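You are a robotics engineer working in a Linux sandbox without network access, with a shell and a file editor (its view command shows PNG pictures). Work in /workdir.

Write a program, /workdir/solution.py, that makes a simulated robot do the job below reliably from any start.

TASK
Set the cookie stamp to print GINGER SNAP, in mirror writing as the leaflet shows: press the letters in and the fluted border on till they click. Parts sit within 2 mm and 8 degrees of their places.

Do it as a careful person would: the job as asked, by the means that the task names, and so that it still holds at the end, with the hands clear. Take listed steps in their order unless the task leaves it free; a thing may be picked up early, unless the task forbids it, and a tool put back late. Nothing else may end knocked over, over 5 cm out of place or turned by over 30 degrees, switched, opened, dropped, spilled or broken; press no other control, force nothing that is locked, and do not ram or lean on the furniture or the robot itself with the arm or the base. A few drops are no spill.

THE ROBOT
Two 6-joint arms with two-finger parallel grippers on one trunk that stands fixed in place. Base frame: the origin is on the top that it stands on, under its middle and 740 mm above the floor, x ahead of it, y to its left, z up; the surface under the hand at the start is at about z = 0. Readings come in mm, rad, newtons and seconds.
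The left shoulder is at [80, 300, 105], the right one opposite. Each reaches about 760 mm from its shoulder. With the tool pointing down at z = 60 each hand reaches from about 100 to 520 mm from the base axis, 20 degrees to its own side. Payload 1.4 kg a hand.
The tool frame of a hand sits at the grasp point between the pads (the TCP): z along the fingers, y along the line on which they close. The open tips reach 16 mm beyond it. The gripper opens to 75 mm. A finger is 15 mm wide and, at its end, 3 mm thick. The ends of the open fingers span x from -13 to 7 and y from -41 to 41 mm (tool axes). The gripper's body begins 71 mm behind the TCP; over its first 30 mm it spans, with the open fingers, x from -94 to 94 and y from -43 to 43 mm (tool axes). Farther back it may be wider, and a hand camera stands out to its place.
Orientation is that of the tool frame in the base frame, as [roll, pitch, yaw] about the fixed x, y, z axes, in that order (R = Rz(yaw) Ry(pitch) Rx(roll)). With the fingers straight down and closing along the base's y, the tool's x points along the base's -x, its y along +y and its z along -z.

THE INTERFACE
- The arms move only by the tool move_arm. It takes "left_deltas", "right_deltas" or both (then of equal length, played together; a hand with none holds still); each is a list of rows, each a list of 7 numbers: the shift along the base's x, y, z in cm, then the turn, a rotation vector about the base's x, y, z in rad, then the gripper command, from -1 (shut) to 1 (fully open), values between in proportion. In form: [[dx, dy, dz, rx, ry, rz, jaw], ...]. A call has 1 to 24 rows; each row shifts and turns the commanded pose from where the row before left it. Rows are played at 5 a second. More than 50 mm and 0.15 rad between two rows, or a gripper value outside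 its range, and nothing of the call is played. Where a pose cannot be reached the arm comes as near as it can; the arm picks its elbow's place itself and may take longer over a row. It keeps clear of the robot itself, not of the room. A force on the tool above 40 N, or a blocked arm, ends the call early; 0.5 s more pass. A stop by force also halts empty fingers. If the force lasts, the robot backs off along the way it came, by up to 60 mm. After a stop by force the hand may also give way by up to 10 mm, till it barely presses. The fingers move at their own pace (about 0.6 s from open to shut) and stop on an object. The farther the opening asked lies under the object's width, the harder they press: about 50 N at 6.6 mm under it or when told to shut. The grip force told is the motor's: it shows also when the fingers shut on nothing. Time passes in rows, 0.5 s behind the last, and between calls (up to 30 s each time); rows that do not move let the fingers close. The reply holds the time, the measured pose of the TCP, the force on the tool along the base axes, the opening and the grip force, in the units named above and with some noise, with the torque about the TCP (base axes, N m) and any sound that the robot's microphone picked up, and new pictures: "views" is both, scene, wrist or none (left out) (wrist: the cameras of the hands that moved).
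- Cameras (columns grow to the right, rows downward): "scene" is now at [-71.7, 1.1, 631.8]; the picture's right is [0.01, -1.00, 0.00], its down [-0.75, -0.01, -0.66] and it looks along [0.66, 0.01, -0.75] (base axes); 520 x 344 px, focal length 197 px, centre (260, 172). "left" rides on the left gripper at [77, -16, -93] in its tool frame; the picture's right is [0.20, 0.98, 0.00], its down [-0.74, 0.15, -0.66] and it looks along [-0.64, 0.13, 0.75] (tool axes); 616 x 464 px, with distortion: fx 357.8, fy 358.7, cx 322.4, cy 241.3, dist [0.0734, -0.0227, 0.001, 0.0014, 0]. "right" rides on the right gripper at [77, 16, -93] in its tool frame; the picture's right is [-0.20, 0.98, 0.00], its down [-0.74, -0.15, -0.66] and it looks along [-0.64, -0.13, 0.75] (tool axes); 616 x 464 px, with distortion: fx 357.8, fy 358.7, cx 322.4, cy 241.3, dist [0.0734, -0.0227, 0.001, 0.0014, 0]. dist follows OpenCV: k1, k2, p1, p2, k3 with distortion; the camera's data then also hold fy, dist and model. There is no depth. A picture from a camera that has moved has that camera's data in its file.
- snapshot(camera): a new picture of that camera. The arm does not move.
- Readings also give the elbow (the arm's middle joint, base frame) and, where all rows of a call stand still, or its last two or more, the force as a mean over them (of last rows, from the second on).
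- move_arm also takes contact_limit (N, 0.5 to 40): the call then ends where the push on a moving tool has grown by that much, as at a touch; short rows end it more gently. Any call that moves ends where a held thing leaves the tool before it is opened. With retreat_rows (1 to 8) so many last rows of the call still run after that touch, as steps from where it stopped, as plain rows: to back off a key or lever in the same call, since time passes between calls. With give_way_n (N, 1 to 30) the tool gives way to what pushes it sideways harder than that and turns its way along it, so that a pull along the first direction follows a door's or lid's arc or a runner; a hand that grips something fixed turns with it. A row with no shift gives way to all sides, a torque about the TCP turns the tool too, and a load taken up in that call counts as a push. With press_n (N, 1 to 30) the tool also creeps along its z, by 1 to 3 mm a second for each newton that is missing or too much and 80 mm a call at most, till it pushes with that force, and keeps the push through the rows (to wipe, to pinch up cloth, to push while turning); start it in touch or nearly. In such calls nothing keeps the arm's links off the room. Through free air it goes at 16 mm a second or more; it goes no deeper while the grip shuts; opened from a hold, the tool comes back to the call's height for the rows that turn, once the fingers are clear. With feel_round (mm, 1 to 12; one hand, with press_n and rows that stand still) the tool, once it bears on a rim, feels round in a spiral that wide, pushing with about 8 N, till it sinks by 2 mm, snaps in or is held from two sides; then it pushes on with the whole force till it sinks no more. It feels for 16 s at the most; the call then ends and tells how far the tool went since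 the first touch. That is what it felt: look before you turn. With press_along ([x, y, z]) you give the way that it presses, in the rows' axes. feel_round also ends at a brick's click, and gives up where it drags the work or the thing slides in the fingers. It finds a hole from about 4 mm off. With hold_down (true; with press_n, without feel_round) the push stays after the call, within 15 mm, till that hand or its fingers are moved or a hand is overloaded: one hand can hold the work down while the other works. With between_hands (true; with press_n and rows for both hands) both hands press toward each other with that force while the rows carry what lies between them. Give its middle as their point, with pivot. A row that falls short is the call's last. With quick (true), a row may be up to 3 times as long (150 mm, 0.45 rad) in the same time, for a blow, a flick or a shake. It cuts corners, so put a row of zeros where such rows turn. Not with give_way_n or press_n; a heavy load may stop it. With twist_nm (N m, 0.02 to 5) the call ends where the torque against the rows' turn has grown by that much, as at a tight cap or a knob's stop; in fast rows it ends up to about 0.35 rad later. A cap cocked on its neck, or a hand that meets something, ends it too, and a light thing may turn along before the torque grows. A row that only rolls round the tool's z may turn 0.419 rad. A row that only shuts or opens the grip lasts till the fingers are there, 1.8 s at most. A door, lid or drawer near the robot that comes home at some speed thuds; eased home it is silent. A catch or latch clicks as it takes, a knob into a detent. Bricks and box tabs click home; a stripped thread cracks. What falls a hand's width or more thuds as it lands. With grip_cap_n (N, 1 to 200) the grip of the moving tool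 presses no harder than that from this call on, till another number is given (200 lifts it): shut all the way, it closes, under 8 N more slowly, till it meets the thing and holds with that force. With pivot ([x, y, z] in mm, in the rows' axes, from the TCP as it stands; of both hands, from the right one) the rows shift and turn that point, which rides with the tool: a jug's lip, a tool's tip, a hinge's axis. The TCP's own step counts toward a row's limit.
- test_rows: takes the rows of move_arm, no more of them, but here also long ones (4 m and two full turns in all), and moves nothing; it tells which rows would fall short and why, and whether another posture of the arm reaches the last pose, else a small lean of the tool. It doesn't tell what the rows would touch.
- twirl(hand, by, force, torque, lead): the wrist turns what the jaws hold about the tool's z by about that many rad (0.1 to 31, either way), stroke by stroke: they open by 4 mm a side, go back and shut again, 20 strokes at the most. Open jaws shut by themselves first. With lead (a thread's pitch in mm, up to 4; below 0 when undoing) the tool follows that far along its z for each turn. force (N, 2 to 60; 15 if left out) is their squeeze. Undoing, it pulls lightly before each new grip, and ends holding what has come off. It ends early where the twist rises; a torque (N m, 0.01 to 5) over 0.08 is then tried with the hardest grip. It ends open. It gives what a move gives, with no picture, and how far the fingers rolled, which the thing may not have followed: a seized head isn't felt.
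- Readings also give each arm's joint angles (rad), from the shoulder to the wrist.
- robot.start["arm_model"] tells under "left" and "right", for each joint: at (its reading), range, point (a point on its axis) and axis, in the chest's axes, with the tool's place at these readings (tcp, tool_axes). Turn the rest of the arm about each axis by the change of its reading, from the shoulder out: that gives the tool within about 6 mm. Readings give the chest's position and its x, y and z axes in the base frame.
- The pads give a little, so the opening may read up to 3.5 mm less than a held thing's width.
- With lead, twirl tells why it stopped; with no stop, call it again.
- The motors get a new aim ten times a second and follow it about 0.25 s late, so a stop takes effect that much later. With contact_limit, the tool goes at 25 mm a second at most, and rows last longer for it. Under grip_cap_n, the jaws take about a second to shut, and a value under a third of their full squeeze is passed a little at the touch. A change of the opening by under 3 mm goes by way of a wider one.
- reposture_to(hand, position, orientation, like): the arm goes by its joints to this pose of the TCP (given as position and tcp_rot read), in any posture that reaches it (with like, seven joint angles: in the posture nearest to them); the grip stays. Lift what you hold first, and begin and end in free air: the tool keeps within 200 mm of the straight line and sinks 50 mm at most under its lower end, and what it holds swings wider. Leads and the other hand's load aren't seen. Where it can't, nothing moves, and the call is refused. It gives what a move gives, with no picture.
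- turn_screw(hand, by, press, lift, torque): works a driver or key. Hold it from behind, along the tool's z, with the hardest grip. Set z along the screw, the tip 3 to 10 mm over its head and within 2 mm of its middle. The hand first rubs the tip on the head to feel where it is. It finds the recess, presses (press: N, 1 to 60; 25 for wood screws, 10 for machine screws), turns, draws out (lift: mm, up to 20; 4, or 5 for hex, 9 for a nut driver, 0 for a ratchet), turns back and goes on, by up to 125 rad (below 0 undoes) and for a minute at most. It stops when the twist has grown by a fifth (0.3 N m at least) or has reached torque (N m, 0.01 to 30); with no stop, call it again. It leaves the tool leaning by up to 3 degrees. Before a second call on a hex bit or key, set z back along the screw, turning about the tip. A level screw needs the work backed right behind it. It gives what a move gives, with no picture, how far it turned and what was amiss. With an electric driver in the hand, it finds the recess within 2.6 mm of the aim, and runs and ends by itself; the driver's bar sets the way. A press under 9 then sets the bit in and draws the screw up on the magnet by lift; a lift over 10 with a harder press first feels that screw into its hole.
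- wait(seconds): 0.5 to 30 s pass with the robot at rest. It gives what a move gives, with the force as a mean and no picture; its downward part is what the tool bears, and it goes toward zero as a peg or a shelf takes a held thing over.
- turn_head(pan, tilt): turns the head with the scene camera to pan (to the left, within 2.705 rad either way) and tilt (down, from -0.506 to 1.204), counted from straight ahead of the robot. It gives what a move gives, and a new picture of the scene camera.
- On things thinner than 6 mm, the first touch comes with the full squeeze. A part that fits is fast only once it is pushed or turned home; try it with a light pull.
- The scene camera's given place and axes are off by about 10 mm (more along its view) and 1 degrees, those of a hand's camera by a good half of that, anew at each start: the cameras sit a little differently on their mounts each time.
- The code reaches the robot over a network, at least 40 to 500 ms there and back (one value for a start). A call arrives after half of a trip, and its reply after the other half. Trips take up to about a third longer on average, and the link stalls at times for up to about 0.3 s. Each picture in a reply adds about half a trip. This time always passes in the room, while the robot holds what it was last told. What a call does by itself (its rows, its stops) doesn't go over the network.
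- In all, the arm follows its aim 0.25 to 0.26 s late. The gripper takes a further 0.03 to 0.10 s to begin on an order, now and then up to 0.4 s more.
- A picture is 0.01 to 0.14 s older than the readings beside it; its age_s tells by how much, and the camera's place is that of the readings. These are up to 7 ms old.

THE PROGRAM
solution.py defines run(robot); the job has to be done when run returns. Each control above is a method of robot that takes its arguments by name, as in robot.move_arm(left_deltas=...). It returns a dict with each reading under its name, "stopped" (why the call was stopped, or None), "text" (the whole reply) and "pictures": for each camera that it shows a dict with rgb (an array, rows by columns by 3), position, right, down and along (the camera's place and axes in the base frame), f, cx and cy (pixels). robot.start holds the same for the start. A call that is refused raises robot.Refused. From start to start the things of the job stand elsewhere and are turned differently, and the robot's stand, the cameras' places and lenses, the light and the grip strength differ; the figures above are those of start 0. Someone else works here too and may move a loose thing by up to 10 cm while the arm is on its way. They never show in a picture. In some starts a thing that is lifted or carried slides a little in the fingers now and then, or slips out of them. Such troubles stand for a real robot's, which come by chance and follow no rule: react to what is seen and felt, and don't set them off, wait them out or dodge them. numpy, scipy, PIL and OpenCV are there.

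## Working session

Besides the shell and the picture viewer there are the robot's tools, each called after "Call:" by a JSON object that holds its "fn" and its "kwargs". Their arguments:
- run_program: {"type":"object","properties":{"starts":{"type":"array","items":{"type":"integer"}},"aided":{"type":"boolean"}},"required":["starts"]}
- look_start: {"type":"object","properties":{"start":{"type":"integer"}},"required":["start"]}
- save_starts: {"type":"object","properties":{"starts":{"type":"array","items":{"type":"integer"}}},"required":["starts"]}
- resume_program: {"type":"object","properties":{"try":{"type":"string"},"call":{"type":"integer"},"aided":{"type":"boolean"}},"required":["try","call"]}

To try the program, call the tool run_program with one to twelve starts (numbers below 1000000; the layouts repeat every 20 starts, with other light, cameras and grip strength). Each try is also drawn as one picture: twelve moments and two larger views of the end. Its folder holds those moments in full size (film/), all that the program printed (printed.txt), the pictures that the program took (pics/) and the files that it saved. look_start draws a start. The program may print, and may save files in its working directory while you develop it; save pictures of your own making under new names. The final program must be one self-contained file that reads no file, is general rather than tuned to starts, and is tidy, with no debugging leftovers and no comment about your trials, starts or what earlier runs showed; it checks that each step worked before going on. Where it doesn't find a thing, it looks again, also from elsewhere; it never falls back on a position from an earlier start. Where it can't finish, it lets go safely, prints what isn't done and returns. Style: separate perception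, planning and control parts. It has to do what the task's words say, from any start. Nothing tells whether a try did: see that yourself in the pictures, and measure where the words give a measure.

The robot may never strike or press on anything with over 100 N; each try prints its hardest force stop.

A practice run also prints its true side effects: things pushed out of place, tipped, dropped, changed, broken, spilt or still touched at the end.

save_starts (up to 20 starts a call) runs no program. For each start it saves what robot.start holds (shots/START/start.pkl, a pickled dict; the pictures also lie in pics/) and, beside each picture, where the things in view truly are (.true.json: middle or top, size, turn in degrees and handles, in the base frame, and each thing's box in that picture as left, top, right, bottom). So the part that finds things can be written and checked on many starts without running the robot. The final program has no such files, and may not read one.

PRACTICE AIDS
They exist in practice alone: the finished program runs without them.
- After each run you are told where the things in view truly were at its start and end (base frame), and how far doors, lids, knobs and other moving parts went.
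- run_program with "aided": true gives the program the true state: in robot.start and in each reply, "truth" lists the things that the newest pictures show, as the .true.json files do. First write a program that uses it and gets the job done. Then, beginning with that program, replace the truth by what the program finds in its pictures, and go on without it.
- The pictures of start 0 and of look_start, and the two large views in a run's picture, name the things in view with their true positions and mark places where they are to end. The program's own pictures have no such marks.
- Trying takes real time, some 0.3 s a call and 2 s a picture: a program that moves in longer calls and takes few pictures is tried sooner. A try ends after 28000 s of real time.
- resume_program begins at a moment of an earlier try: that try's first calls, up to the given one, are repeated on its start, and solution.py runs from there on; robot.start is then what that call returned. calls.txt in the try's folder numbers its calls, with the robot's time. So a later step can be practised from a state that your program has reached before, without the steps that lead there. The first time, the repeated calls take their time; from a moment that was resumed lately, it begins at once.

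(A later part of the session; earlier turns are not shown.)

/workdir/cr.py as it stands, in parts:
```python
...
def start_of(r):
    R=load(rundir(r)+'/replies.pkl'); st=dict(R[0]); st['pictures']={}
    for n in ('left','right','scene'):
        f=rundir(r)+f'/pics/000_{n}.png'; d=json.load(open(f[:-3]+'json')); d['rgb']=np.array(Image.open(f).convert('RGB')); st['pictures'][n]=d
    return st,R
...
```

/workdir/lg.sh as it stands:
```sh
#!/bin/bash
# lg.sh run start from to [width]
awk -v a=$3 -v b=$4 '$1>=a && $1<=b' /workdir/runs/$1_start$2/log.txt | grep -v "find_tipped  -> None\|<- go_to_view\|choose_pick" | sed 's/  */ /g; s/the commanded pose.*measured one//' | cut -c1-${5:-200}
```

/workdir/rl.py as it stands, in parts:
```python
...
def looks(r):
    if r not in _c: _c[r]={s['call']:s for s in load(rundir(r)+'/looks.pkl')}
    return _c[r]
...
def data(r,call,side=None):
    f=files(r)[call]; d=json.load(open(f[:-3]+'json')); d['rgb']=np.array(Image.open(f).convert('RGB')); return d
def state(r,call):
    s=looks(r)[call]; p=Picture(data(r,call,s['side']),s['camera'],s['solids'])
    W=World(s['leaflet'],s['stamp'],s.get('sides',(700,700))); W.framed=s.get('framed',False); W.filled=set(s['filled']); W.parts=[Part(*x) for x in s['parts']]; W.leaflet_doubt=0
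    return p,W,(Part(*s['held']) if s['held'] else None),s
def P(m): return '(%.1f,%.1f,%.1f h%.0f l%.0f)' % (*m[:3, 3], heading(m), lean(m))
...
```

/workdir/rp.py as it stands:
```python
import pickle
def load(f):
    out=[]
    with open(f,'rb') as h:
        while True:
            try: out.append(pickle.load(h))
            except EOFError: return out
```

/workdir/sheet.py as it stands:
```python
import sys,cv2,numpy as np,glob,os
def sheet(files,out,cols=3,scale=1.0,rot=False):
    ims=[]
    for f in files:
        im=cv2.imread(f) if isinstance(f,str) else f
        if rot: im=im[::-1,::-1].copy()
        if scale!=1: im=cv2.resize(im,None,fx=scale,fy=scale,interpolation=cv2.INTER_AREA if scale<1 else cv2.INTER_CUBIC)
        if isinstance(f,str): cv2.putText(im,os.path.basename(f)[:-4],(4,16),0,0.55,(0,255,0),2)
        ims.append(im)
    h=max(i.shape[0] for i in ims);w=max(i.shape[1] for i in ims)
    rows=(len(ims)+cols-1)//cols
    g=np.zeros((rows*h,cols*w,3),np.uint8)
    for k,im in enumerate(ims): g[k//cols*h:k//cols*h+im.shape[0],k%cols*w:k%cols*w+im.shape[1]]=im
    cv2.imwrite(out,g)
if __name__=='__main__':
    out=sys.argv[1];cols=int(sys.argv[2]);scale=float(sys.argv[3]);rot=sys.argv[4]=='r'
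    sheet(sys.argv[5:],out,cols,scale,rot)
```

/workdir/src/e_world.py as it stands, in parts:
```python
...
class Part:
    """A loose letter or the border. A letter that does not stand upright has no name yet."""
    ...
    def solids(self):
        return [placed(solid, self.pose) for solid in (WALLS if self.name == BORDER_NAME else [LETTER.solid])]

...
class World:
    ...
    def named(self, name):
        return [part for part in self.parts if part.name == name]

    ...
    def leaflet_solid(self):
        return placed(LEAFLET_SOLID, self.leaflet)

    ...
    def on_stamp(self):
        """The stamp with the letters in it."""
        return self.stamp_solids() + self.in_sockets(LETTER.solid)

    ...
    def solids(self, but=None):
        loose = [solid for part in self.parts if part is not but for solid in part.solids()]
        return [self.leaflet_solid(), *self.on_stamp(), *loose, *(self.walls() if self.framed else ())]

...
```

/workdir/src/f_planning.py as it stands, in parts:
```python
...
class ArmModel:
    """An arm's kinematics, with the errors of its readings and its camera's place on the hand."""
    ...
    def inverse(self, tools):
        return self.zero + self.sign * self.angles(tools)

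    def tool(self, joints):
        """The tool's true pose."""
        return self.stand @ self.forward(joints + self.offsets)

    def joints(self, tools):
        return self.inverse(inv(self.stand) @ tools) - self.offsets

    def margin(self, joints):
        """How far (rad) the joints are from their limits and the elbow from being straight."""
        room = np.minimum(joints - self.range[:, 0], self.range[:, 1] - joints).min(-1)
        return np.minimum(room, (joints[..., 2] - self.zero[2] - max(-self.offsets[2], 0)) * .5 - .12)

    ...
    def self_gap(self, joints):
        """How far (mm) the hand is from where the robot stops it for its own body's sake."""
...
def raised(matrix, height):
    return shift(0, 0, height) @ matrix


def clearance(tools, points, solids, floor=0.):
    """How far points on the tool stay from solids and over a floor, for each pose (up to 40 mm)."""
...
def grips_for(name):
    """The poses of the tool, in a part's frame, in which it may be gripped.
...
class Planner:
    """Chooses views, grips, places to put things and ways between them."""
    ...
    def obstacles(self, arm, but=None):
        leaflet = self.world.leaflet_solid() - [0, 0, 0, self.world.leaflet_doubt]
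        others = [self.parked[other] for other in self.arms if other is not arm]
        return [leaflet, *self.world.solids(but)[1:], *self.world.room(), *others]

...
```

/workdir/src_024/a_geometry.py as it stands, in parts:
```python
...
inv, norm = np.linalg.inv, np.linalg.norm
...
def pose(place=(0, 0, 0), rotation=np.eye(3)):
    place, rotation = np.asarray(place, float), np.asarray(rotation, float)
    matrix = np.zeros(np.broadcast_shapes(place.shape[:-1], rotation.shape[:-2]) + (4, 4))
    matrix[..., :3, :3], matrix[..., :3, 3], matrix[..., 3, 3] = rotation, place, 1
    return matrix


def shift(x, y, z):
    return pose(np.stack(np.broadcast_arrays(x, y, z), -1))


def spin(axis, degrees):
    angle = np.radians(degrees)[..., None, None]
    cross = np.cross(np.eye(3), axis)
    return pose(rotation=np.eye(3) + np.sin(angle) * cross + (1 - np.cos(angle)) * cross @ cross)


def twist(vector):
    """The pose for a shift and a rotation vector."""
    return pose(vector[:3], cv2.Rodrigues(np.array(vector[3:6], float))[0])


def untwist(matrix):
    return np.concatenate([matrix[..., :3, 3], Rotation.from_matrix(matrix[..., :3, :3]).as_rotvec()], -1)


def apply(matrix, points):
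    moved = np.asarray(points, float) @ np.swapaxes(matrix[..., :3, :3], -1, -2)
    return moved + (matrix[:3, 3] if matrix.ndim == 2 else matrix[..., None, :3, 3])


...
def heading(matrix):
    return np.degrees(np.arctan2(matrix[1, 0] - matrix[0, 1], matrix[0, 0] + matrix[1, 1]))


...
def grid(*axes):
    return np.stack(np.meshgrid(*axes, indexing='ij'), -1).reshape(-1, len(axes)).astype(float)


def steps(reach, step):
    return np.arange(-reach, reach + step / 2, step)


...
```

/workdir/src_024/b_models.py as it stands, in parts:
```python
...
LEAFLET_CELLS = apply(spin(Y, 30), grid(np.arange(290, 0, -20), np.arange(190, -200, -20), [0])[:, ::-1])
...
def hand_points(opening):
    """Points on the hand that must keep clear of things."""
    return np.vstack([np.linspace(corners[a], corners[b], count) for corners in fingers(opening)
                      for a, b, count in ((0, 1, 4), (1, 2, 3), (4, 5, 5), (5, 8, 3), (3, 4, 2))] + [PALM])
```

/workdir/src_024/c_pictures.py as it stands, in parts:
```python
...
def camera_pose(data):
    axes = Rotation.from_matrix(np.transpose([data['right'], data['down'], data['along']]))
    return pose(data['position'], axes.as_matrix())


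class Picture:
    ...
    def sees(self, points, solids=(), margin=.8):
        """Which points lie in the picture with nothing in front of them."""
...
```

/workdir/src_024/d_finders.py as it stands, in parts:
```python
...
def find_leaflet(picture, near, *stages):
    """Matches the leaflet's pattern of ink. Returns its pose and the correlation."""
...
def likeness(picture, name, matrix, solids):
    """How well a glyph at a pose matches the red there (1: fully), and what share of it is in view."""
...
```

```bash
cd /workdir; cat cr.py | head -40; cat lib.py | head -30; sed -n '1,60p' keep/025_start200/log.txt | grep -E "calibrate|sides" | cut -c1-150
```

```text
"""replay of the calibration fits: python cr.py run side [show calls]"""
from rl import *
class Rob: pass
def start_of(r):
    R=load(rundir(r)+'/replies.pkl'); st=dict(R[0]); st['pictures']={}
    for n in ('left','right','scene'):
        f=rundir(r)+f'/pics/000_{n}.png'; d=json.load(open(f[:-3]+'json')); d['rgb']=np.array(Image.open(f).convert('RGB')); st['pictures'][n]=d
    return st,R
def scene(r):
    f=sorted(glob.glob(rundir(r)+'/pics/*scene.png'))[-1]; d=json.load(open(f[:-3]+'json')); d['rgb']=np.array(Image.open(f).convert('RGB')); p=Picture(d)
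    leaflet, match = find_leaflet(p, shift(560,0,0), (340, 20, 0), (30, 10, 15, 5), (8, 4, 4, 2)); stamp = spot_stamp(p, [placed(LEAFLET_SOLID, leaflet)])
    return leaflet, stamp @ spin(Z, 180 * (stamp[0, 0] < 0))
def shots(r,side):
    st,R=start_of(r); rob=Rob(); rob.start=st; arm=Arm(rob,side,None); m=arm.model
    m.mount=find_mount([st['pictures'][side]],m.given_mount,st[side+'_grip_width']); first=min(looks(r),default=1e9); out=[]
    last=max([x[2]['_call'] for x in R[1:] if x[0]=='snapshot' and x[2]['_call'] in (looks(r) or [x[2]['_call']])][:1] or [0])
    for n,k,x in R[1:]:
        if n=='snapshot' and k['camera']==side:
            d=data(r,x['_call']); d['_call']=x['_call']; out.append(Shot(d,m.inverse(camera_pose(d)@inv(m.given_mount)),75))
    return arm,out
if __name__=='__main__':
    r,side=sys.argv[1:3]; leaflet,stamp=scene(r); print(P(leaflet),P(stamp)); arm,S=shots(r,side); print(untwist(inv(arm.model.given_mount)@arm.model.mount)); ims=[]
    for sh in S[:24]:
        p=arm.picture(sh); sol=[placed(LEAFLET_SOLID,leaflet)]; fit=find_stamp(p,stamp,(),sol,slack=5); sp=spot_stamp(p,sol)
        print(sh.data['_call'],'%.2f'%fit.share,fit.count,P(fit.pose),sp is not None and P(sp))
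        if fit.share>=.85 and fit.count>=150: stamp=levelled(fit.pose,STAMP_HEIGHT)
        if str(sh.data['_call']) in sys.argv[3:]: ims.append(overlay(p,stamp_edges(apply(inv(fit.pose),p.eye),()),fit.pose,2,size=600))
    if ims: tile(ims,2)
import glob,pickle,json,time
exec(''.join(open(f).read() for f in sorted(glob.glob('/workdir/src/*.py'))))
np.set_printoptions(suppress=True,linewidth=200,precision=2)
from sheet import sheet
def overlay(pic,rows,M,k=4,solids=(),size=None):
    uv,n=pic.project_edges(rows,M); ok=pic.sees(apply(M,rows[:,:3]),solids); off,c=pic.find_edges(uv,n,rows[:,9:],2)
    cx,cy=np.clip(uv[ok].mean(0) if ok.any() else uv.mean(0),0,[615,463]); h=(size or 300)/k/2
    A=np.array([[k,0,-k*(cx-h)],[0,k,-k*(cy-h)]]); im=cv2.warpAffine(pic.rgb.astype(np.uint8)[:,:,::-1].copy(),A,(int(2*h*k),)*2,flags=cv2.INTER_CUBIC)
    for p,o,f,cc in zip(uv,ok,off,c):
        if o: cv2.circle(im,tuple(int(x) for x in np.round(A@np.r_[p,1])),1,(0,255,0) if abs(f)<.8 and cc>.045 else (255,80,0),-1)
    return im[::-1,::-1].copy()
   2     4    find_table_sides  -> [775 595]
   5    10  calibrate left
   7    14    calibrate  -> [(385.4,88.8,34.0 h0 l0) 0.08]
   9    20    calibrate  -> [(380.1,87.9,34.0 h-1 l0) 1.38]
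  11    25    calibrate  -> [(380.8,87.4,34.0 h-2 l0) 2.37]
  13    29    calibrate  -> [(381.3,86.9,34.0 h-2 l0) 2.63]
  15    33    calibrate  -> [(381.4,87.0,34.0 h-1 l0) 2.98]
  17    40    calibrate  -> [(381.5,87.2,34.0 h-1 l0) 3.01]
  19    43    calibrate  -> [(381.7,86.7,34.0 h-1 l0) 3.09]
  19    43  <- calibrate [[[[. [0.1 0.4 1.7 1.2 0.8 1.2] 75.00] (-25.2,-27.3,210.0 h-100 l177)] [[. [ 0.8  0.6  1.2  1.4  1.7 -0.2] 75.00] (46.0,2.4,2
  19    43  calibrate right
  22    53    calibrate  -> [(388.4,93.0,34.0 h1 l0) 0.04]
  25    61    calibrate  -> [(383.2,89.6,34.0 h-0 l0) 3.00]
  27    67    calibrate  -> [(382.2,88.5,34.0 h-0 l0) 2.30]
  29    72    calibrate  -> [(383.9,90.7,34.0 h0 l0) 3.06]
  31    76    calibrate  -> [(383.4,92.6,34.0 h0 l0) 3.58]
  33    81    calibrate  -> [(383.5,91.7,34.0 h0 l0) 3.36]
  35    85    calibrate  -> [(383.5,91.8,34.0 h0 l0) 3.17]
  35    85  <- calibrate [[[[. [ 1.1  0.8  1.   1.1  2.2 -1.2] 75.10] (5.2,0.6,172.8 h-88 l153)] [[. [0.6 0.6 1.  1.4 1.1 1.2] 75.10] (37.5,-57.0,269.
  35    85  calibrate  -> [(382.6,89.3,34.0 h-0 l0) 3.06]
  35    85  calibrate  -> [(382.6,89.3,34.0 h-0 l0) 3.18]
```

```bash
cd /workdir; cat > pl.py <<'EOF'
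"""planner as it was in a run"""
from cr import *
def models(r):
    st,R=start_of(r); out=[]
    for side in ('left','right'):
        m=ArmModel(st,side); cs=[c for c,s in looks(r).items() if s['side']==side and c>40][:12]
        J=np.array([m.inverse(camera_pose(data(r,c))@inv(m.given_mount)) for c in cs]); T=np.array([looks(r)[c]['tool'] for c in cs])
        def f(v):
            m.offsets,m.stand=v[:6],twist(v[6:]); return np.r_[(untwist(inv(T)@m.tool(J))*np.repeat([1,200],3)).ravel(),v*np.repeat([.1,.001,.1],[6,3,3])]
        b=least_squares(f,np.zeros(12)); f(b.x); m.mount=inv(T[0])@looks(r)[cs[0]]['camera']; out.append(m)
    return out
def planner(r,call):
    p,W,held,s=state(r,call); W.bare[:]=1; A=models(r)
    return Planner(W,A,lambda a,t:a.self_gap(a.joints(t))>-38),W,A
EOF
cat > tmp/q.py <<'EOF'
from pl import *
Pn,W,A=planner('025_start200',377)
print(P(W.leaflet),[np.degrees(a.offsets) for a in A])
part=W.named('A')[0]; part.pose=shift(504.6,42,.6)@spin(Z,38)
g=grips_for('A'); T=part.pose@g
for a in A:
    J=a.joints(T); mg=np.minimum(a.margin(J),a.margin(a.joints(raised(T,22)))+.02)
    room=clearance(T,hand_points(34),Pn.obstacles(a,part)); lf=clearance(T,hand_points(34),[W.leaflet_solid()],-99)
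    turn,tilt=grid([0,90,180,270],np.r_[-43.5,-39,steps(35,5)]).T
    for i in np.flatnonzero((mg>-.06)&(room>-15)): print(a.side,turn[i],tilt[i],'margin %.3f room %.1f leaflet %.1f'%(mg[i],room[i],lf[i]),J[i])
    print(a.range)
EOF
PYTHONPATH=. python tmp/q.py
```

```text
Traceback (most recent call last):
  File "/workdir/tmp/q.py", line 1, in <module>
    from pl import *
  File "/workdir/pl.py", line 2, in <module>
    from cr import *
  File "/workdir/cr.py", line 2, in <module>
    from rl import *
  File "/workdir/rl.py", line 1, in <module>
    from lib import *
  File "/workdir/lib.py", line 2, in <module>
    exec(''.join(open(f).read() for f in sorted(glob.glob('/workdir/src/*.py'))))
    ~~~~^^^^^^^^^^^^^^^^^^^^^^^^^^^^^^^^^^^^^^^^^^^^^^^^^^^^^^^^^^^^^^^^^^^^^^^^^
  File "<string>", line 9, in <module>
ModuleNotFoundError: No module named 'cv2'
```

```bash
cd /workdir; python tmp/q.py
```

```text
(525.4,173.4,0.0 h-10 l0) [array([-0.27,  0.77, -0.34,  3.61, -0.28,  0.61]), array([ 0.24,  1.68, -1.24,  3.21, -0.43,  1.16])]
left 0.0 25.0 margin 0.065 room -6.4 leaflet -6.4 [0.59 0.98 0.73 1.22 1.98 1.21]
left 0.0 30.0 margin 0.133 room -6.7 leaflet -6.7 [0.62 0.93 0.83 1.14 2.07 1.22]
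left 0.0 35.0 margin 0.183 room -7.4 leaflet -7.4 [0.65 0.9  0.91 1.08 2.15 1.24]
left 180.0 -43.5 margin 0.341 room -6.3 leaflet -6.3 [ 0.84  0.91  1.17  0.91  2.32 -1.69]
left 180.0 -39.0 margin 0.326 room -6.8 leaflet -6.8 [ 0.82  0.9   1.15  0.95  2.24 -1.7 ]
left 180.0 -35.0 margin 0.310 room -11.6 leaflet -11.6 [ 0.79  0.89  1.12  0.97  2.17 -1.74]
left 180.0 -30.0 margin 0.286 room -11.7 leaflet -11.7 [ 0.77  0.89  1.08  1.02  2.08 -1.75]
left 180.0 -25.0 margin 0.257 room -11.8 leaflet -11.8 [ 0.74  0.89  1.03  1.07  2.   -1.77]
left 180.0 -20.0 margin 0.224 room -11.8 leaflet -11.8 [ 0.72  0.9   0.97  1.12  1.91 -1.79]
left 180.0 -15.0 margin 0.185 room -11.9 leaflet -11.9 [ 0.69  0.92  0.91  1.18  1.82 -1.81]
left 270.0 15.0 margin 0.037 room -10.7 leaflet -10.7 [ 0.53  1.    0.69  1.14  1.47 -0.38]
left 270.0 20.0 margin 0.207 room -5.9 leaflet -5.9 [ 0.52  0.86  0.96  0.93  1.43 -0.39]
left 270.0 25.0 margin 0.315 room -5.8 leaflet -5.8 [ 0.5   0.76  1.15  0.76  1.4  -0.38]
left 270.0 30.0 margin 0.402 room -5.7 leaflet -5.7 [ 0.49  0.68  1.31  0.6   1.36 -0.38]
left 270.0 35.0 margin 0.477 room -6.1 leaflet -6.1 [ 0.48  0.61  1.46  0.44  1.32 -0.37]
[[-2.58  3.02]
 [-1.54  2.06]
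 [ 0.03  3.05]
 [-1.54  1.54]
 [ 0.03  3.11]
 [-2.06  2.06]]
right 0.0 25.0 margin -0.057 room -6.4 leaflet -6.4 [ 0.65  1.05  0.62  0.99  1.56 -0.03]
right 0.0 30.0 margin 0.193 room -6.7 leaflet -6.7 [ 0.65  0.89  0.94  0.74  1.56 -0.03]
right 0.0 35.0 margin 0.314 room -7.4 leaflet -7.4 [ 0.65  0.79  1.16  0.53  1.56 -0.03]
[[-2.58  3.02]
 [-1.54  2.06]
 [ 0.03  3.05]
 [-1.54  1.54]
 [ 0.03  3.11]
 [-2.06  2.06]]
```

```bash
cd /workdir; cat > tmp/q.py <<'EOF'
from rl import *
for r in sorted(glob.glob('/workdir/keep/02[45]_*')):
    L=looks(r); cs=list(L); M=np.array([[*L[c]['leaflet'][:2,3],heading(L[c]['leaflet'])] for c in cs]); ch=[i for i in range(1,len(cs)) if np.abs(M[i]-M[i-1]).max()>0]
    med=np.median(M[ch],0) if ch else M[0]
    print(r[-12:],len(ch),'first',M[0].round(),'med',med.round(),'min',(M[ch].min(0)-med).round() if ch else '','max',(M[ch].max(0)-med).round() if ch else '')
L=looks('025_start200'); last=None; pc=0
for c,s in L.items():
    if last is None or np.abs(s['leaflet']-last).max()>0: print(pc,P(s['leaflet']),end='; ')
    last=s['leaflet']; pc=c
EOF
python tmp/q.py
```

```text
024_start102 7 first [506. 120.  -2.] med [481. 103.  -2.] min [ -3. -16.  -1.] max [6. 4. 2.]
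024_start109 11 first [526. -30.   0.] med [516. -32.  -0.] min [-7. -8. -4.] max [6. 6. 2.]
024_start110 3 first [500.  90.   2.] med [513.  91.   1.] min [-5. -4. -2.] max [ 5. 12.  2.]
024_start111 6 first [ 534. -110.    3.] med [ 510. -115.    2.] min [-6. -5. -1.] max [ 4. 10.  5.]
024_start114 1 first [490. -52.  -2.] med [497. -66.  -3.] min [0. 0. 0.] max [0. 0. 0.]
024_start118 6 first [580. -80.   2.] med [554. -66.   3.] min [-21.  -3.  -2.] max [4. 3. 5.]
024_start123 16 first [544. 170.  -5.] med [547. 174.  -4.] min [-9. -9. -6.] max [12. 18.  2.]
024_start127 4 first [510.  10.   0.] med [505.  18.   0.] min [-9. -4.  0.] max [3. 4. 1.]
024_start128 8 first [506.  24.  -2.] med [511.  27.   0.] min [-9. -9. -6.] max [ 7.  2. 10.]
024_start135 6 first [566.  26.   0.] med [577.  24.  -0.] min [-5. -8. -0.] max [1. 2. 2.]
024_start136 20 first [ 584. -234.   -3.] med [ 554. -241.   -4.] min [-9. -9. -1.] max [ 9. 11.  8.]
024_start147 12 first [504.  30.   2.] med [504.  16.   1.] min [-10. -14.  -5.] max [ 9. 12. 13.]
025_start200 11 first [554. 170.   2.] med [546. 172.  -3.] min [-20.  -4.  -7.] max [8. 6. 5.]
025_start201 2 first [500.  44.   0.] med [497.  50.   0.] min [-1. -2. -0.] max [1. 2. 0.]
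025_start203 16 first [570. 170.  -3.] med [549. 174.  -4.] min [-7. -6. -6.] max [ 9. 13.  1.]
025_start204 6 first [550.  76.   0.] med [547.  69.   1.] min [-9. -3. -0.] max [5. 5. 1.]
025_start205 5 first [ 520. -126.    0.] med [ 498. -132.    0.] min [-2. -5. -3.] max [12.  2.  2.]
025_start206 14 first [584.  84.   0.] med [554.  76.  -0.] min [-11. -10.  -5.] max [ 6. 17. 11.]
025_start212 8 first [ 520. -114.    0.] med [ 516. -116.    0.] min [-12. -13.  -1.] max [ 4.  6. 10.]
025_start213 10 first [504. 160.   3.] med [493. 132.   2.] min [-4. -6. -1.] max [2. 4. 1.]
025_start215 5 first [610.  20.   0.] med [578.  27.  -1.] min [-10.  -8.  -0.] max [2. 3. 5.]
025_start216 20 first [ 560. -250.   -5.] med [ 555. -236.   -4.] min [ -6. -11.  -1.] max [18.  9.  3.]
025_start217 4 first [596. -16.  -5.] med [561.  -9.  -4.] min [-8. -2. -1.] max [4. 3. 0.]
025_start219 4 first [490.  30.   0.] med [492.  25.   0.] min [-6. -3. -1.] max [0. 3. 1.]
0 (554.0,170.0,0.0 h2 l0); 17 (548.1,171.8,0.0 h-3 l0); 19 (548.0,169.8,0.0 h-0 l0); 130 (548.1,167.8,0.0 h2 l0); 143 (549.9,173.9,0.0 h2 l0); 182 (554.0,177.7,0.0 h-2 l0); 188 (543.6,168.1,0.0 h-0 l0); 190 (539.6,172.3,0.0 h-3 l0); 193 (545.9,178.0,0.0 h-3 l0); 197 (537.5,170.4,0.0 h-3 l0); 202 (534.0,178.4,0.0 h-6 l0); 244 (525.4,173.4,0.0 h-10 l0); 
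```

```bash
cd /workdir; cat > tmp/q.py <<'EOF'
from rl import *
out=[]
for r in sorted(glob.glob('/workdir/keep/024_*')):
    L=looks(r); 
    for c,s in L.items():
        ts=[t for t in s['truth'] if 'leaflet' in t['name']]
        if ts: t=ts[0]; break
    ref=np.median([[*s['leaflet'][:2,3],heading(s['leaflet'])] for s in L.values()],0)
    T=shift(*ref[:2],0)@spin(Z,t['yaw']+90)
    rows=[]
    for c in L:
        s=L[c]; 
        v=apply(inv(s['camera']),apply(T,LEAFLET_CELLS)); 
        if ((v[:,2]>20)&(np.abs(v[:,0]/v[:,2])<.9)&(np.abs(v[:,1]/v[:,2])<.65)).sum()<40: continue
        p=state(r,c)[0]; f,m=find_leaflet(p,T,(30,6,4,2),(4,2,1,1)); seen=p.sees(apply(f,LEAFLET_CELLS)); d=inv(T)@f
        if m>.75:
            dv=norm(apply(f,LEAFLET_CELLS)-apply(T,LEAFLET_CELLS),axis=1)[seen].mean()
            rows.append((seen.sum(),m,*d[:2,3],heading(d),dv))
    rows.sort(reverse=True); print(r[-8:],np.round(t['centre'][:2]-ref[:2]),' '.join('%d/%.2f:%.0f,%.0f,%.0f(%.0f)'%x for x in rows[:9]),len(rows)); out+=rows
out=np.array(out)
for a,b in((50,80),(80,110),(110,150),(150,300)):
    k=out[(out[:,0]>=a)&(out[:,0]<b)&(out[:,1]>.85)]; print(a,b,len(k),k[:,2:].std(0),np.abs(k[:,2:]).max(0))
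EOF
python tmp/q.py
```

```text
start102 [109.  23.] 138/0.97:-0,16,1(17) 100/0.95:4,20,0(20) 94/0.95:8,20,-1(21) 93/0.86:2,16,-1(16) 92/0.93:6,20,-1(20) 82/0.90:-0,0,0(0) 76/0.94:4,20,-1(20) 66/0.81:2,18,0(18) 64/0.80:-4,20,4(23) 14
start109 [105.   9.] 125/0.96:6,0,-1(6) 119/0.94:8,2,-2(8) 112/0.95:0,0,2(4) 100/0.84:4,0,-1(4) 92/0.93:4,6,-2(6) 80/0.85:0,-6,1(6) 79/0.85:4,0,-1(4) 78/0.89:4,6,-2(7) 77/0.88:0,0,-2(3) 17
start110 [ 97. -16.] 123/0.96:4,-12,-0(13) 92/0.97:-6,-18,2(17) 90/0.92:-0,0,-2(3) 70/0.84:-2,-10,4(9) 4
start111 [103.   2.] 138/0.95:4,-0,-0(4) 112/0.90:-0,2,1(3) 101/0.97:-2,-0,1(2) 81/0.91:6,-4,1(7) 77/0.91:4,10,-0(11) 75/0.79:-8,-8,5(10) 74/0.92:-4,-4,5(7) 72/0.83:-6,2,-5(6) 70/0.75:-8,8,5(14) 12
start114 [96.  4.] 115/0.79:-8,-4,-1(9) 89/0.80:-8,-2,-1(8) 84/0.94:-2,-2,-1(4) 65/0.79:-8,-6,5(8) 64/0.79:-20,2,5(17) 5
start118 [104.   6.] 130/0.95:-6,6,0(8) 122/0.94:-4,2,1(4) 89/0.96:-2,4,-1(4) 83/0.93:-0,0,1(2) 75/0.88:-2,6,2(9) 68/0.88:-20,-2,5(11) 66/0.83:-8,4,-3(4) 7
start123 [106. -11.] 140/0.95:0,-4,0(4) 131/0.96:-2,-0,1(2) 117/0.94:-4,-4,1(5) 95/0.97:-8,-6,1(9) 88/0.95:-2,-2,1(2) 84/0.90:6,2,-5(6) 83/0.95:-4,-4,1(5) 82/0.91:-6,-6,0(8) 79/0.96:-4,-4,1(5) 21
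start127 [103.  -0.] 205/0.96:4,-6,-1(8) 105/0.95:2,2,-1(3) 91/0.96:-8,-4,-0(9) 85/0.94:-0,-4,-0(4) 72/0.77:-2,-4,-1(5) 69/0.85:-8,-8,5(8) 63/0.81:4,-6,-1(7) 63/0.76:8,-6,1(8) 8
start128 [109. -10.] 126/0.92:-0,-2,1(2) 92/0.91:10,0,1(10) 91/0.91:2,0,1(2) 88/0.95:8,4,1(10) 83/0.86:-6,-6,-1(8) 79/0.91:8,0,1(9) 77/0.85:-2,-0,-3(5) 75/0.82:-4,0,-5(7) 70/0.76:6,-2,0(6) 20
start135 [86.  4.] 203/0.85:-0,4,-1(4) 115/0.93:0,2,0(2) 114/0.91:0,0,-1(2) 106/0.95:0,0,-1(2) 83/0.94:-2,4,-3(4) 73/0.92:-4,-8,1(8) 63/0.85:-6,-2,0(6) 63/0.83:-10,-4,4(4) 62/0.80:-6,-4,4(4) 10
start136 [102.   2.] 256/0.94:-2,-2,-1(4) 227/0.95:-6,6,0(8) 193/0.95:0,-2,-1(4) 180/0.95:-6,4,0(7) 132/0.95:-8,6,-1(9) 131/0.93:-4,-2,3(4) 125/0.95:10,-0,3(7) 107/0.94:0,6,0(6) 102/0.95:-6,10,1(12) 22
start147 [104.   2.] 128/0.95:-6,-4,1(7) 96/0.87:4,0,-0(4) 91/0.95:10,-4,-1(11) 86/0.96:2,-2,3(5) 85/0.88:2,4,-4(9) 76/0.98:-0,2,-0(2) 73/0.86:2,10,-5(13) 72/0.94:2,-0,-1(3) 72/0.91:0,-6,2(6) 18
50 80 34 [6.97 7.49 2.85 6.54] [26.   20.07  5.   37.78]
80 110 40 [4.85 7.56 1.87 5.23] [10.   20.    5.   20.67]
110 150 19 [4.71 5.33 1.27 3.81] [10.   16.    3.   16.98]
150 300 5 [3.79 4.38 0.49 2.05] [6.   6.   1.   8.49]
```

```bash
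cd /workdir; grep -oE "^ *[0-9]+ +[0-9]+ +SEE#[0-9]+ st\([^)]*\)" keep/025_start217/log.txt | awk '{print $3,$4,$5}' | awk -F'[(,]' '{if(NR==1|| ($2-x)^2>100){print};x=$2}'; echo; ./lg.sh 025 204 130 150 200; ./lg.sh 025 204 405 440 200 | grep -v find_tipped
```

```text
SEE#7 st(402.9,32.7,34.4 h0
SEE#26 st(341.1,29.5,34.5 h6
SEE#253 st(348.5,27.2,35.1 h7
SEE#325 st(338.3,29.1,35.6 h7
SEE#343 st(351.0,28.4,36.2 h7

 130 200 settle (417.6,388.0,21.0 tilt5) err [0.4 0.7 0.1] n 1 True
 131 200 SEE#131 nostamp G(418,389|1.5) A(448,497|1.5) S(380,459|1.5) | known PbGNERNIASG 0.7s
 134 204 SEE#134 nostamp S(380,460|1.5) | known PbNERNIASG | held G(417.9,389.9,55.9 h57 l0) True grip[ 3.4 -0.1 -28.3 -0.1 -5.1 -0. ] 0.8s
 134 204 choose_put -> Put -1.0 False (19.0,-50.0,-10.0 h-90 l0)
 134 204 insert (19.0,-50.0,-10.0 h-90 l0) 0
 134 204 line_up [33 28] [23 19 15]
 136 210 SEE#136 st(385.0,89.8,33.5 h0 l1) bo(454,-214|0.0) | known PbNERNIASG | held G(402.7,37.0,77.7 h-90 l39) True grip[ 16.6 -0.3 -10.3 0.1 -45.4 -0.2] 0.6s
 136 210 TROUBLE the stamp or the part has moved
 136 210 choose_put -> Put 22.1 (170.0,40.0,7.8 h0 l78) False
 136 210 put_down (170.0,40.0,7.8 h0 l78)
 138 215 SEE#138 nostamp | known PbNERNIASG | held G(163.0,37.9,53.8 h0 l38) True grip[ 3.9 -0.4 -28.7 -0.5 -5.6 -0.1] 0.6s
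 138 215 TROUBLE it has slid in the fingers
 138 215 choose_put -> Put -1.1 False (19.0,-50.0,-10.0 h-90 l0)
 138 215 insert (19.0,-50.0,-10.0 h-90 l0) 0
 138 215 line_up [33 28] [23 19 15]
 140 220 SEE#140 st(385.8,91.1,33.7 h0 l1) bo(455,-214|0.0) | known PbNERNIASG | held G(405.6,41.1,66.8 h-89 l2) True grip[ 3.8 -0.3 -28.7 0.1 -5.1 -0.3] 1.0s
 142 223 lower (33, 28) err [0.1 1.3 0.3] True
 143 223 SEE#143 st(385.3,90.1,34.0 h0 l1) | known PbNERNIASG | held G(405.2,41.5,52.4 h-90 l1) True grip[ 3.6 -0.2 -28.4 -0.2 -5.4 -0.5] 0.9s
 146 226 lower (23, 19, 15) err [0.5 0. 0.3] True
 147 226 SEE#147 st(385.2,90.2,34.2 h0 l1) | known PbNERNIASG | held G(405.9,40.2,39.7 h-89 l1) True grip[ 3.5 -0.3 -28.3 -0.4 -5.2 -0.5] 1.0s
 148 228 lower [13.5] err [0.5 0.6 0.2] True
 149 238 ** move_arm ['it sank and bears again, or is held from two sides; the comm', 'snap'] ([414.0, 27.6, 57.3], [2.2, -3.2, 4.6], 19.2) 3
 149 238 hear snap -> None
 149 238 push 3 -> None
 149 238 let_go 
 406 566 SEE#406 nostamp P(255,147|1.5) | known Pb 0.9s
 408 569 settle (254.0,149.7,37.3 tilt10) err [1.3 1. 0.2] n 2 True
 409 570 settle (254.0,149.7,17.3 tilt10) err [1.1 1. 0.2] n 1 True
 410 570 SEE#410 nostamp P(256,147|1.5) | known Pb 1.0s
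 411 572 settle (255.0,150.5,15.6 tilt10) err [0.8 1.1 0.5] n 1 True
 412 572 SEE#412 nostamp P(255,146|1.5) | known Pb 0.9s
 415 577 SEE#415 st(384.8,89.6,33.0 h1 l1) | known b | held P(256.0,148.6,71.4 h104 l1) True grip[ -1.4 0.4 -28.2 -16.4 -0.2 179.2] 1.2s
 415 577 choose_put -> Put 1.2 False (-19.0,30.0,-10.0 h-90 l0)
 415 577 insert (-19.0,30.0,-10.0 h-90 l0) 9
 415 577 line_up [33 28] [23 19 15]
 416 582 ** move_arm ['the held thing left the tool; the commanded pose is now the ', 'thud'] ([300.2, 100.8, 113.5], [-1.2, 0.7, -1.1], 0.0) 
 416 582 hear thud -> None
 416 582 forget P(293.7,111.9,83.8 h-151 l7) -> None
 416 582 TROUBLE it slipped out of the fingers
 416 582 go_to_view 0.00 None
 418 585 SEE#418 st(383.8,88.0,33.9 h-0 l1) ?(293,123|0.0) | known b? 3.7s
 418 585 pick_up Pick 11.7 left ?(303.8,125.0,9.6 h-163 l63) (293.1,122.5,16.0 tilt21)
 418 585 hover_over 
 420 591 SEE#420 st(383.0,88.4,33.1 h0 l1) ?(293,122|0.0) | known b? 1.1s
 423 595 settle (292.3,121.6,34.8 tilt26) err [0.7 0.6 0.3] n 3 True
 425 598 settle (292.3,121.6,14.8 tilt26) err [1.3 0.7 0.3] n 2 True
 426 598 SEE#426 nostamp | known b? 2.8s
 429 604 SEE#429 st(383.1,89.2,34.9 h0 l1) | known b | held ?(302.5,124.6,77.5 h-163 l68) False grip[ 9.5 -0. -22.6 -64.2 0. 168.2] 1.1s
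 429 604 choose_put -> Put 10.8 (190.0,0.0,1.2 h-150 l9) False
 429 604 put_down (190.0,0.0,1.2 h-150 l9)
 431 608 SEE#431 nostamp | known b | held ?(191.5,-1.5,51.0 h-150 l28) True grip[ 17.5 -0.5 -21.4 -91.1 0.2 154.8] 0.8s
 431 608 TROUBLE it has slid in the fingers
 431 608 choose_put -> Put 20.7 (190.0,0.0,8.0 h60 l90) False
 431 608 put_down (190.0,0.0,8.0 h60 l90)
 433 615 SEE#433 nostamp | known b | held ?(191.7,1.7,61.1 h59 l91) True grip[ 17.7 -0.3 -21.3 -92.3 -0.1 154. ] 1.7s
 434 619 settle (197.6,12.6,27.4 tilt28) err [1.7 0.2 0.4] n 1 True
 435 620 settle (197.6,12.6,12.9 tilt28) err [1.3 1.2 0.6] n 1 True
 435 620 let_go 
 437 623 <- let_go ?(189.5,1.2,8.6 h60 l90)
 438 623 SEE#438 nostamp ?(195,10|0.0) | known b? 1.9s
 438 623 pick_up Pick 16.0 left ?(189.4,-0.5,8.6 h61 l90) (195.6,10.4,9.5 tilt36)
 438 623 hover_over 
```

```bash
cd /workdir; python rl.py 025_start204 134 136 138 140; ./lg.sh 025 203 150 260 190 | grep -vE "find_tipped|settle|lower|hover_over|line_up"
```

```text
 150 307 SEE#150 nostamp P(380,203|1.5) ?(491,209|0.0) | known SbRP?NEA 1.0s
 153 312 SEE#153 nostamp P(381,202|1.5) | known SbRPNEA | held ?(491.2,220.1,63.0 h-89 l93) False grip[ 15.4 0. -11.1 -127.7 -0. 126.9] 0.9s
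 153 312 choose_put -> Put 18.9 (230.0,0.0,8.0 h60 l90) False
 153 312 put_down (230.0,0.0,8.0 h60 l90)
 156 321 SEE#156 nostamp bo(390,-245|0.0) | known SbRPNEA | held ?(230.9,-0.8,62.9 h60 l90) False grip[ 15.4 0. -11.1 -127.7 -0. 126.9] 0.8s
 158 325 ** move_arm ['the force on the tool changed by as much as was asked; the c'] ([244.2, 5.6, 31.1], [0.3, -2.9, 4.4], 18.7) 
 158 325 let_go 
 160 329 <- let_go ?(228.9,0.6,13.1 h60 l90)
 161 329 SEE#161 nostamp bo(391,-245|0.0) ?(234,9|0.0) | known SbRPNEA? 1.0s
 161 329 pick_up Pick 15.8 left ?(228.0,-1.0,13.9 h60 l92) (234.3,10.0,14.3 tilt44)
 163 333 SEE#163 nostamp bo(394,-250|0.0) ?(240,16|0.0) | known SbRPNEA? 1.5s
 167 338 SEE#167 nostamp bo(457,-624|0.0) | known SbRPNEA? 1.4s
 169 342 TROUBLE the grip missed
 170 344 pick_up Pick 15.3 left ?(233.7,5.9,13.1 h60 l89) (239.9,17.0,14.1 tilt41)
 173 351 SEE#173 nostamp ?(251,-55|0.0) | known SbRPNEA?? 1.8s
 173 351 forget ?(233.7,5.9,13.1 h60 l89) -> None
 173 351 TROUBLE it is not where it was
 173 351 pick_up Pick 16.5 right ?(247.6,-43.1,12.0 h-76 l93) (251.1,-55.2,12.0 tilt40)
 176 360 SEE#176 nostamp ?(248,-55|0.0) | known SbRPNEA? 0.7s
 178 364 ** move_arm ['the force on the tool changed by as much as was asked; the c'] ([255.6, -58.0, 29.4], [-1.6, -0.4, 3.7], 34.4) 
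 179 364 SEE#179 nostamp ?(247,-55|0.0) | known SbRPNEA? 0.7s
 182 368 SEE#182 nostamp | known SbRPNEA | held ?(246.6,-42.4,65.2 h-76 l97) True grip[ 16.8 -0.3 -20.7 -0.3 -57.5 0. ] 0.6s
 182 368 choose_put -> Put 21.1 (130.0,0.0,8.0 h0 l90) False
 182 368 put_down (130.0,0.0,8.0 h0 l90)
 184 372 SEE#184 nostamp | known SbRPNEA | held ?(129.6,-1.2,58.8 h0 l91) True grip[ 18.3 0. -20.4 -0.2 -59.1 0.2] 0.7s
 190 379 let_go 
 192 383 <- let_go ?(128.1,-0.3,8.6 h-0 l91)
 193 383 SEE#193 nostamp ?(141,2|0.0) | known SbRPNEA? 1.0s
 210 383 pick_up Pick 16.1 right ?(128.9,2.6,8.4 h-1 l90) (141.5,2.4,9.2 tilt36)
 212 387 SEE#212 nostamp ?(142,2|0.0) | known SbRPNEA? 0.9s
 216 392 SEE#216 nostamp ?(142,1|0.0) | known SbRPNEA? 0.7s
 219 396 SEE#219 nostamp | known SbRPNEA | held ?(129.6,1.2,65.8 h-2 l90) True grip[ 10.3 0.2 -22.4 -0.2 -53.9 0.1] 0.7s
 219 396 choose_put -> Put 13.3 (170.0,0.0,2.9 h150 l21) False
 219 396 put_down (170.0,0.0,2.9 h150 l21)
 221 403 SEE#221 nostamp S(205,190|1.0) | known SbRPNEA | held ?(169.9,0.2,56.0 h150 l20) True grip[ 10.5 0.2 -22.4 -0.4 -54.2 0.1] 0.8s
 222 406 ** move_arm ['the held thing left the tool; the commanded pose is now the '] ([175.8, 17.9, 46.8], [-0.2, -0.4, -0.1], 0.0) 
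 223 407 forget ?(169.3,-1.2,2.9 h150 l21) -> None
 223 407 TROUBLE it slipped out of the fingers
 224 409 go_to_view 0.00 None
 226 412 SEE#226 nostamp S(206,186|1.5) P(382,204|1.5) G(184,-10|1.0) | known SbRPNEAG 1.0s
 240 412 pick_up Pick 1.7 left G(184.3,-9.9,-0.0 h-32 l1) (184.4,-9.9,15.8 tilt10)
 244 425 SEE#244 nostamp G(186,-13|1.5) | known SbRPNEAG 1.2s
 251 432 SEE#251 nostamp G(185,-13|1.5) | known SbRPNEAG 0.9s
 254 436 SEE#254 nostamp | known SbRPNEA | held G(185.5,-12.2,55.7 h-31 l1) True grip[ 1.9 -0.1 -28.1 0.3 -11.6 -0. ] 1.1s
 254 436 choose_put -> Put -0.9 False (19.0,10.0,-10.0 h-90 l0)
 254 436 insert (19.0,10.0,-10.0 h-90 l0) 3
 256 440 SEE#256 st(415.7,49.9,33.6 h-1 l1) | known SbRPNEA | held G(435.8,57.3,67.9 h-91 l1) True grip[ 1.8 -0.2 -28. 0. -11.5 -0.2] 0.9s
 259 443 SEE#259 st(416.0,50.4,34.2 h-1 l1) | known SbRPNEA | held G(436.7,59.7,51.1 h-92 l1) True grip[ 1.6 -0.2 -27.9 -0.3 -11.2 -0.4] 0.8s
```

View /workdir/tmp/a.png

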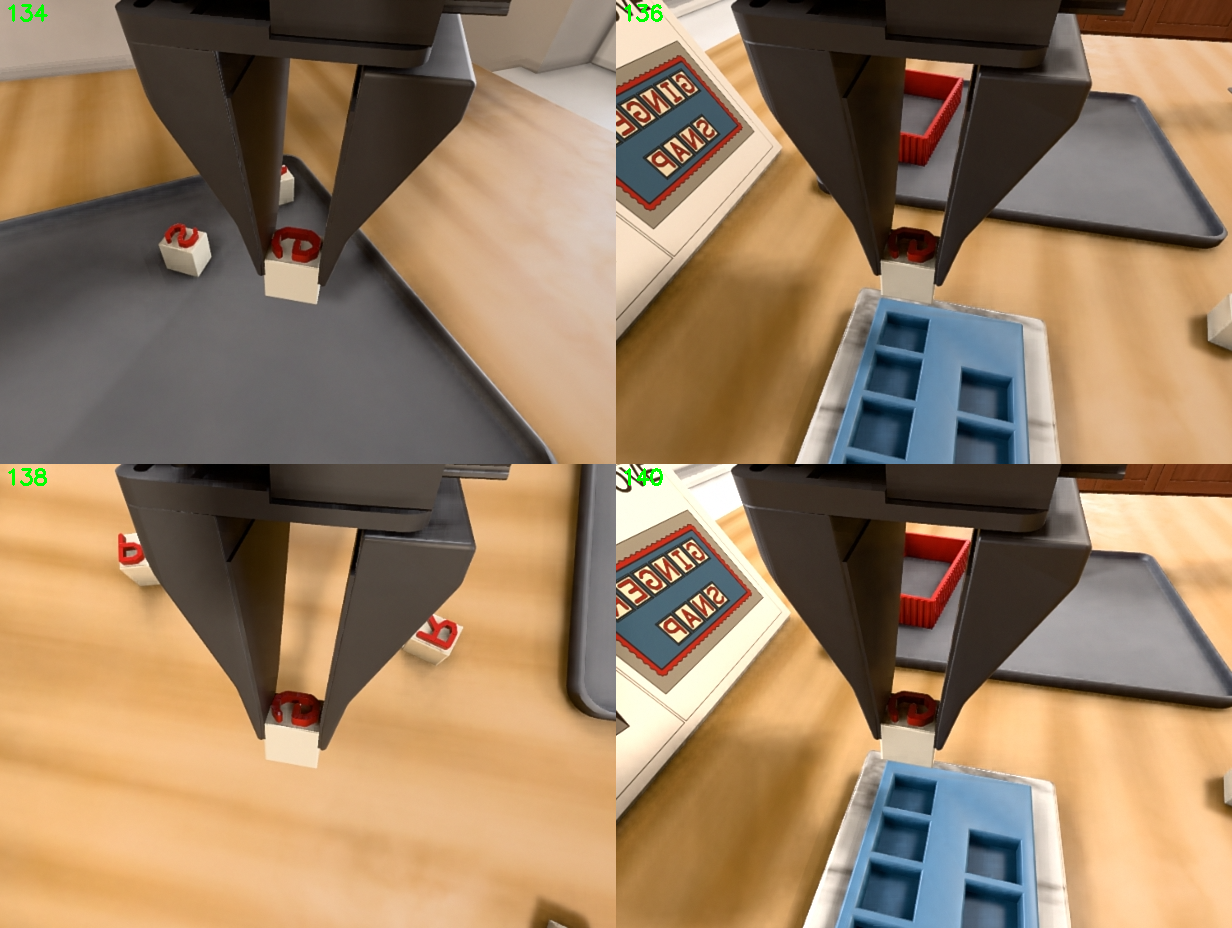

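```bash
cd /workdir; python rl.py 025_start203 146 150 153 156 161 163 167 173 176; cat > tmp/q.py <<'EOF'
from rl import *
import pickle
r='025_start204'
p,W,held,s=state(r,136); s0=looks(r)[134]; tool=s['tool']; p.solids=p.solids[:5]
part=Part('G',tool@inv(s0['grip'])); axes=tool[:3,:3]
fit=p.fit(part.edges,part.pose,(.6,.3,.6,.5,1.5,.5),1.5,W.on_stamp(),axes); print(fit.share,fit.count,likeness(p,'G',fit.pose,[]))
fit=p.fit(part.edges,held.pose,(.6,.3,.6,.5,1.5,.5),1.5,W.on_stamp(),axes); print(fit.share,fit.count,likeness(p,'G',fit.pose,[]))
EOF
python tmp/q.py; ./lg.sh 025 203 140 170 190 | grep -E "SEE|settle|tipped"
```

```text
0.7857142857142857 55 (np.float64(0.7449464723779926), np.float64(0.9159871645274212))
0.9873417721518988 78 (np.float64(0.0), np.float64(inf))
 141 298 SEE#141 nostamp P(382,204|1.5) ?(491,213|0.0) | known SbRP?NEA 1.1s
 142 300 settle (491.0,212.9,31.6 tilt2) err [1.6 1. 0.4] n 1 True
 143 302 settle (491.0,212.9,11.6 tilt2) err [1.3 0.2 0.3] n 1 True
 144 302 SEE#144 nostamp P(380,203|1.5) ?(491,210|0.0) | known SbRP?NEA 1.1s
 149 307 settle (491.2,210.2,11.8 tilt3) err [0.3 0.5 0.2] n 5 True
 150 307 SEE#150 nostamp P(380,203|1.5) ?(491,209|0.0) | known SbRP?NEA 1.0s
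 153 312 SEE#153 nostamp P(381,202|1.5) | known SbRPNEA | held ?(491.2,220.1,63.0 h-89 l93) False grip[ 15.4 0. -11.1 -127.7 -0. 126.9] 0.9s
 156 321 SEE#156 nostamp bo(390,-245|0.0) | known SbRPNEA | held ?(230.9,-0.8,62.9 h60 l90) False grip[ 15.4 0. -11.1 -127.7 -0. 126.9] 0.8s
 157 324 settle (235.6,9.7,23.4 tilt0) err [2.5 0.1 0.2] n 1 True
 158 325 settle (235.6,9.7,8.9 tilt0) err [1.2 5.6 0.3] n 1 False
 161 329 SEE#161 nostamp bo(391,-245|0.0) ?(234,9|0.0) | known SbRPNEA? 1.0s
 163 333 SEE#163 nostamp bo(394,-250|0.0) ?(240,16|0.0) | known SbRPNEA? 1.5s
 165 337 settle (239.9,17.0,34.1 tilt41) err [0.8 0.2 0.2] n 2 True
 166 338 settle (239.9,17.0,14.1 tilt41) err [0.4 0.9 0.2] n 1 True
 167 338 SEE#167 nostamp bo(457,-624|0.0) | known SbRPNEA? 1.4sTraceback (most recent call last):
  File "/workdir/rl.py", line 33, in <module>
    raw(sys.argv[1],list(map(int,sys.argv[2:])),3 if len(sys.argv)>6 else 2,.75 if len(sys.argv)>6 else 1)
    ~~~^^^^^^^^^^^^^^^^^^^^^^^^^^^^^^^^^^^^^^^^^^^^^^^^^^^^^^^^^^^^^^^^^^^^^^^^^^^^^^^^^^^^^^^^^^^^^^^^^^^
  File "/workdir/rl.py", line 26, in raw
    im=np.ascontiguousarray(data(r,c)['rgb'][::-1,::-1,::-1]); im=cv2.resize(im,None,fx=scale,fy=scale,interpolation=cv2.INTER_AREA); cv2.putText(im,str(c),(5,20),0,.7,(0,255,0),2); ims.append(im)
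                            ~~~~^^^^^
  File "/workdir/rl.py", line 17, in data
    f=files(r)[call]; d=json.load(open(f[:-3]+'json')); d['rgb']=np.array(Image.open(f).convert('RGB')); return d
      ~~~~~~~~^^^^^^
KeyError: 146
<string>:647: RuntimeWarning: divide by zero encountered in divide
```

View /workdir/tmp/a.png

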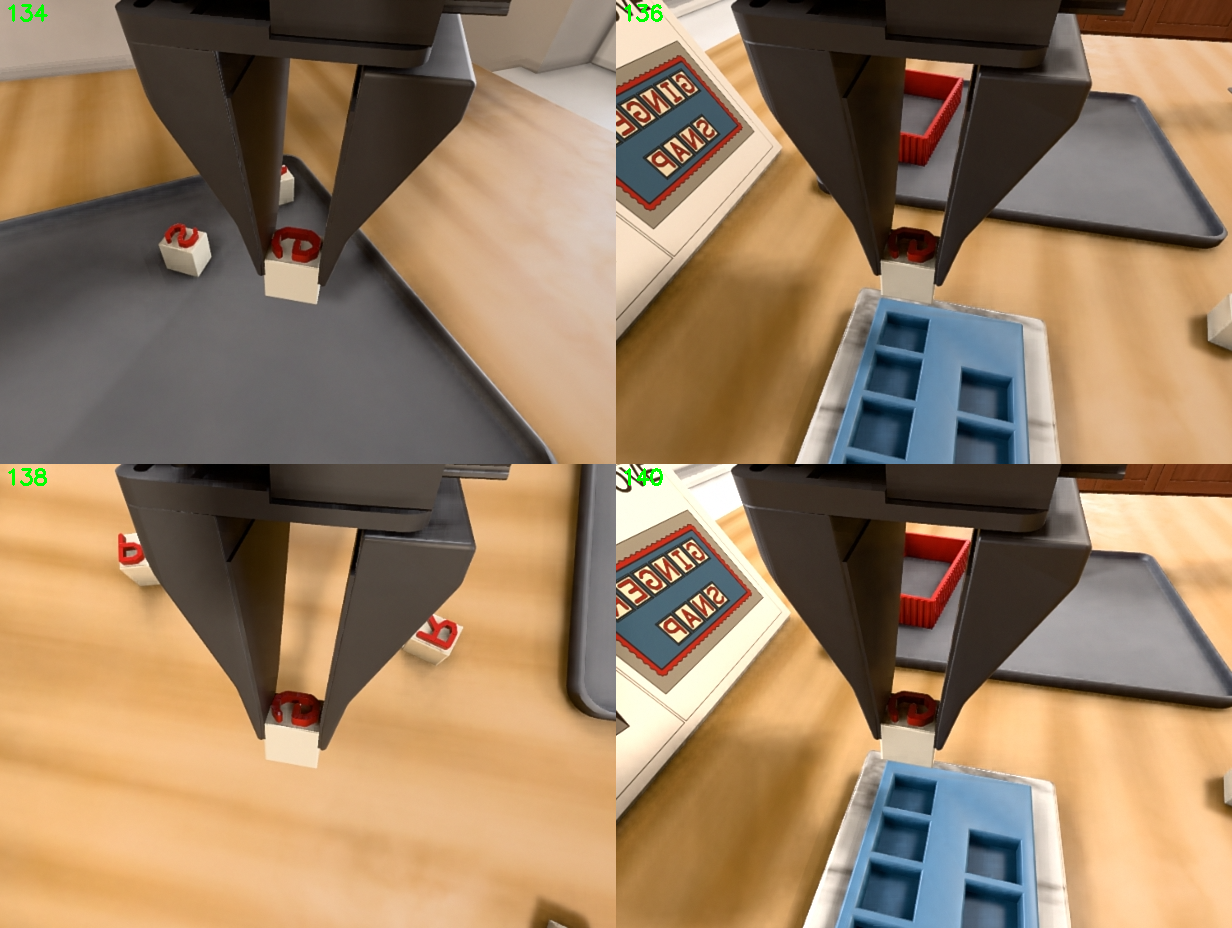

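```bash
cd /workdir; python rl.py 025_start203 141 150 153 156 161 163 167 173 176
```

```text
(no output)
```

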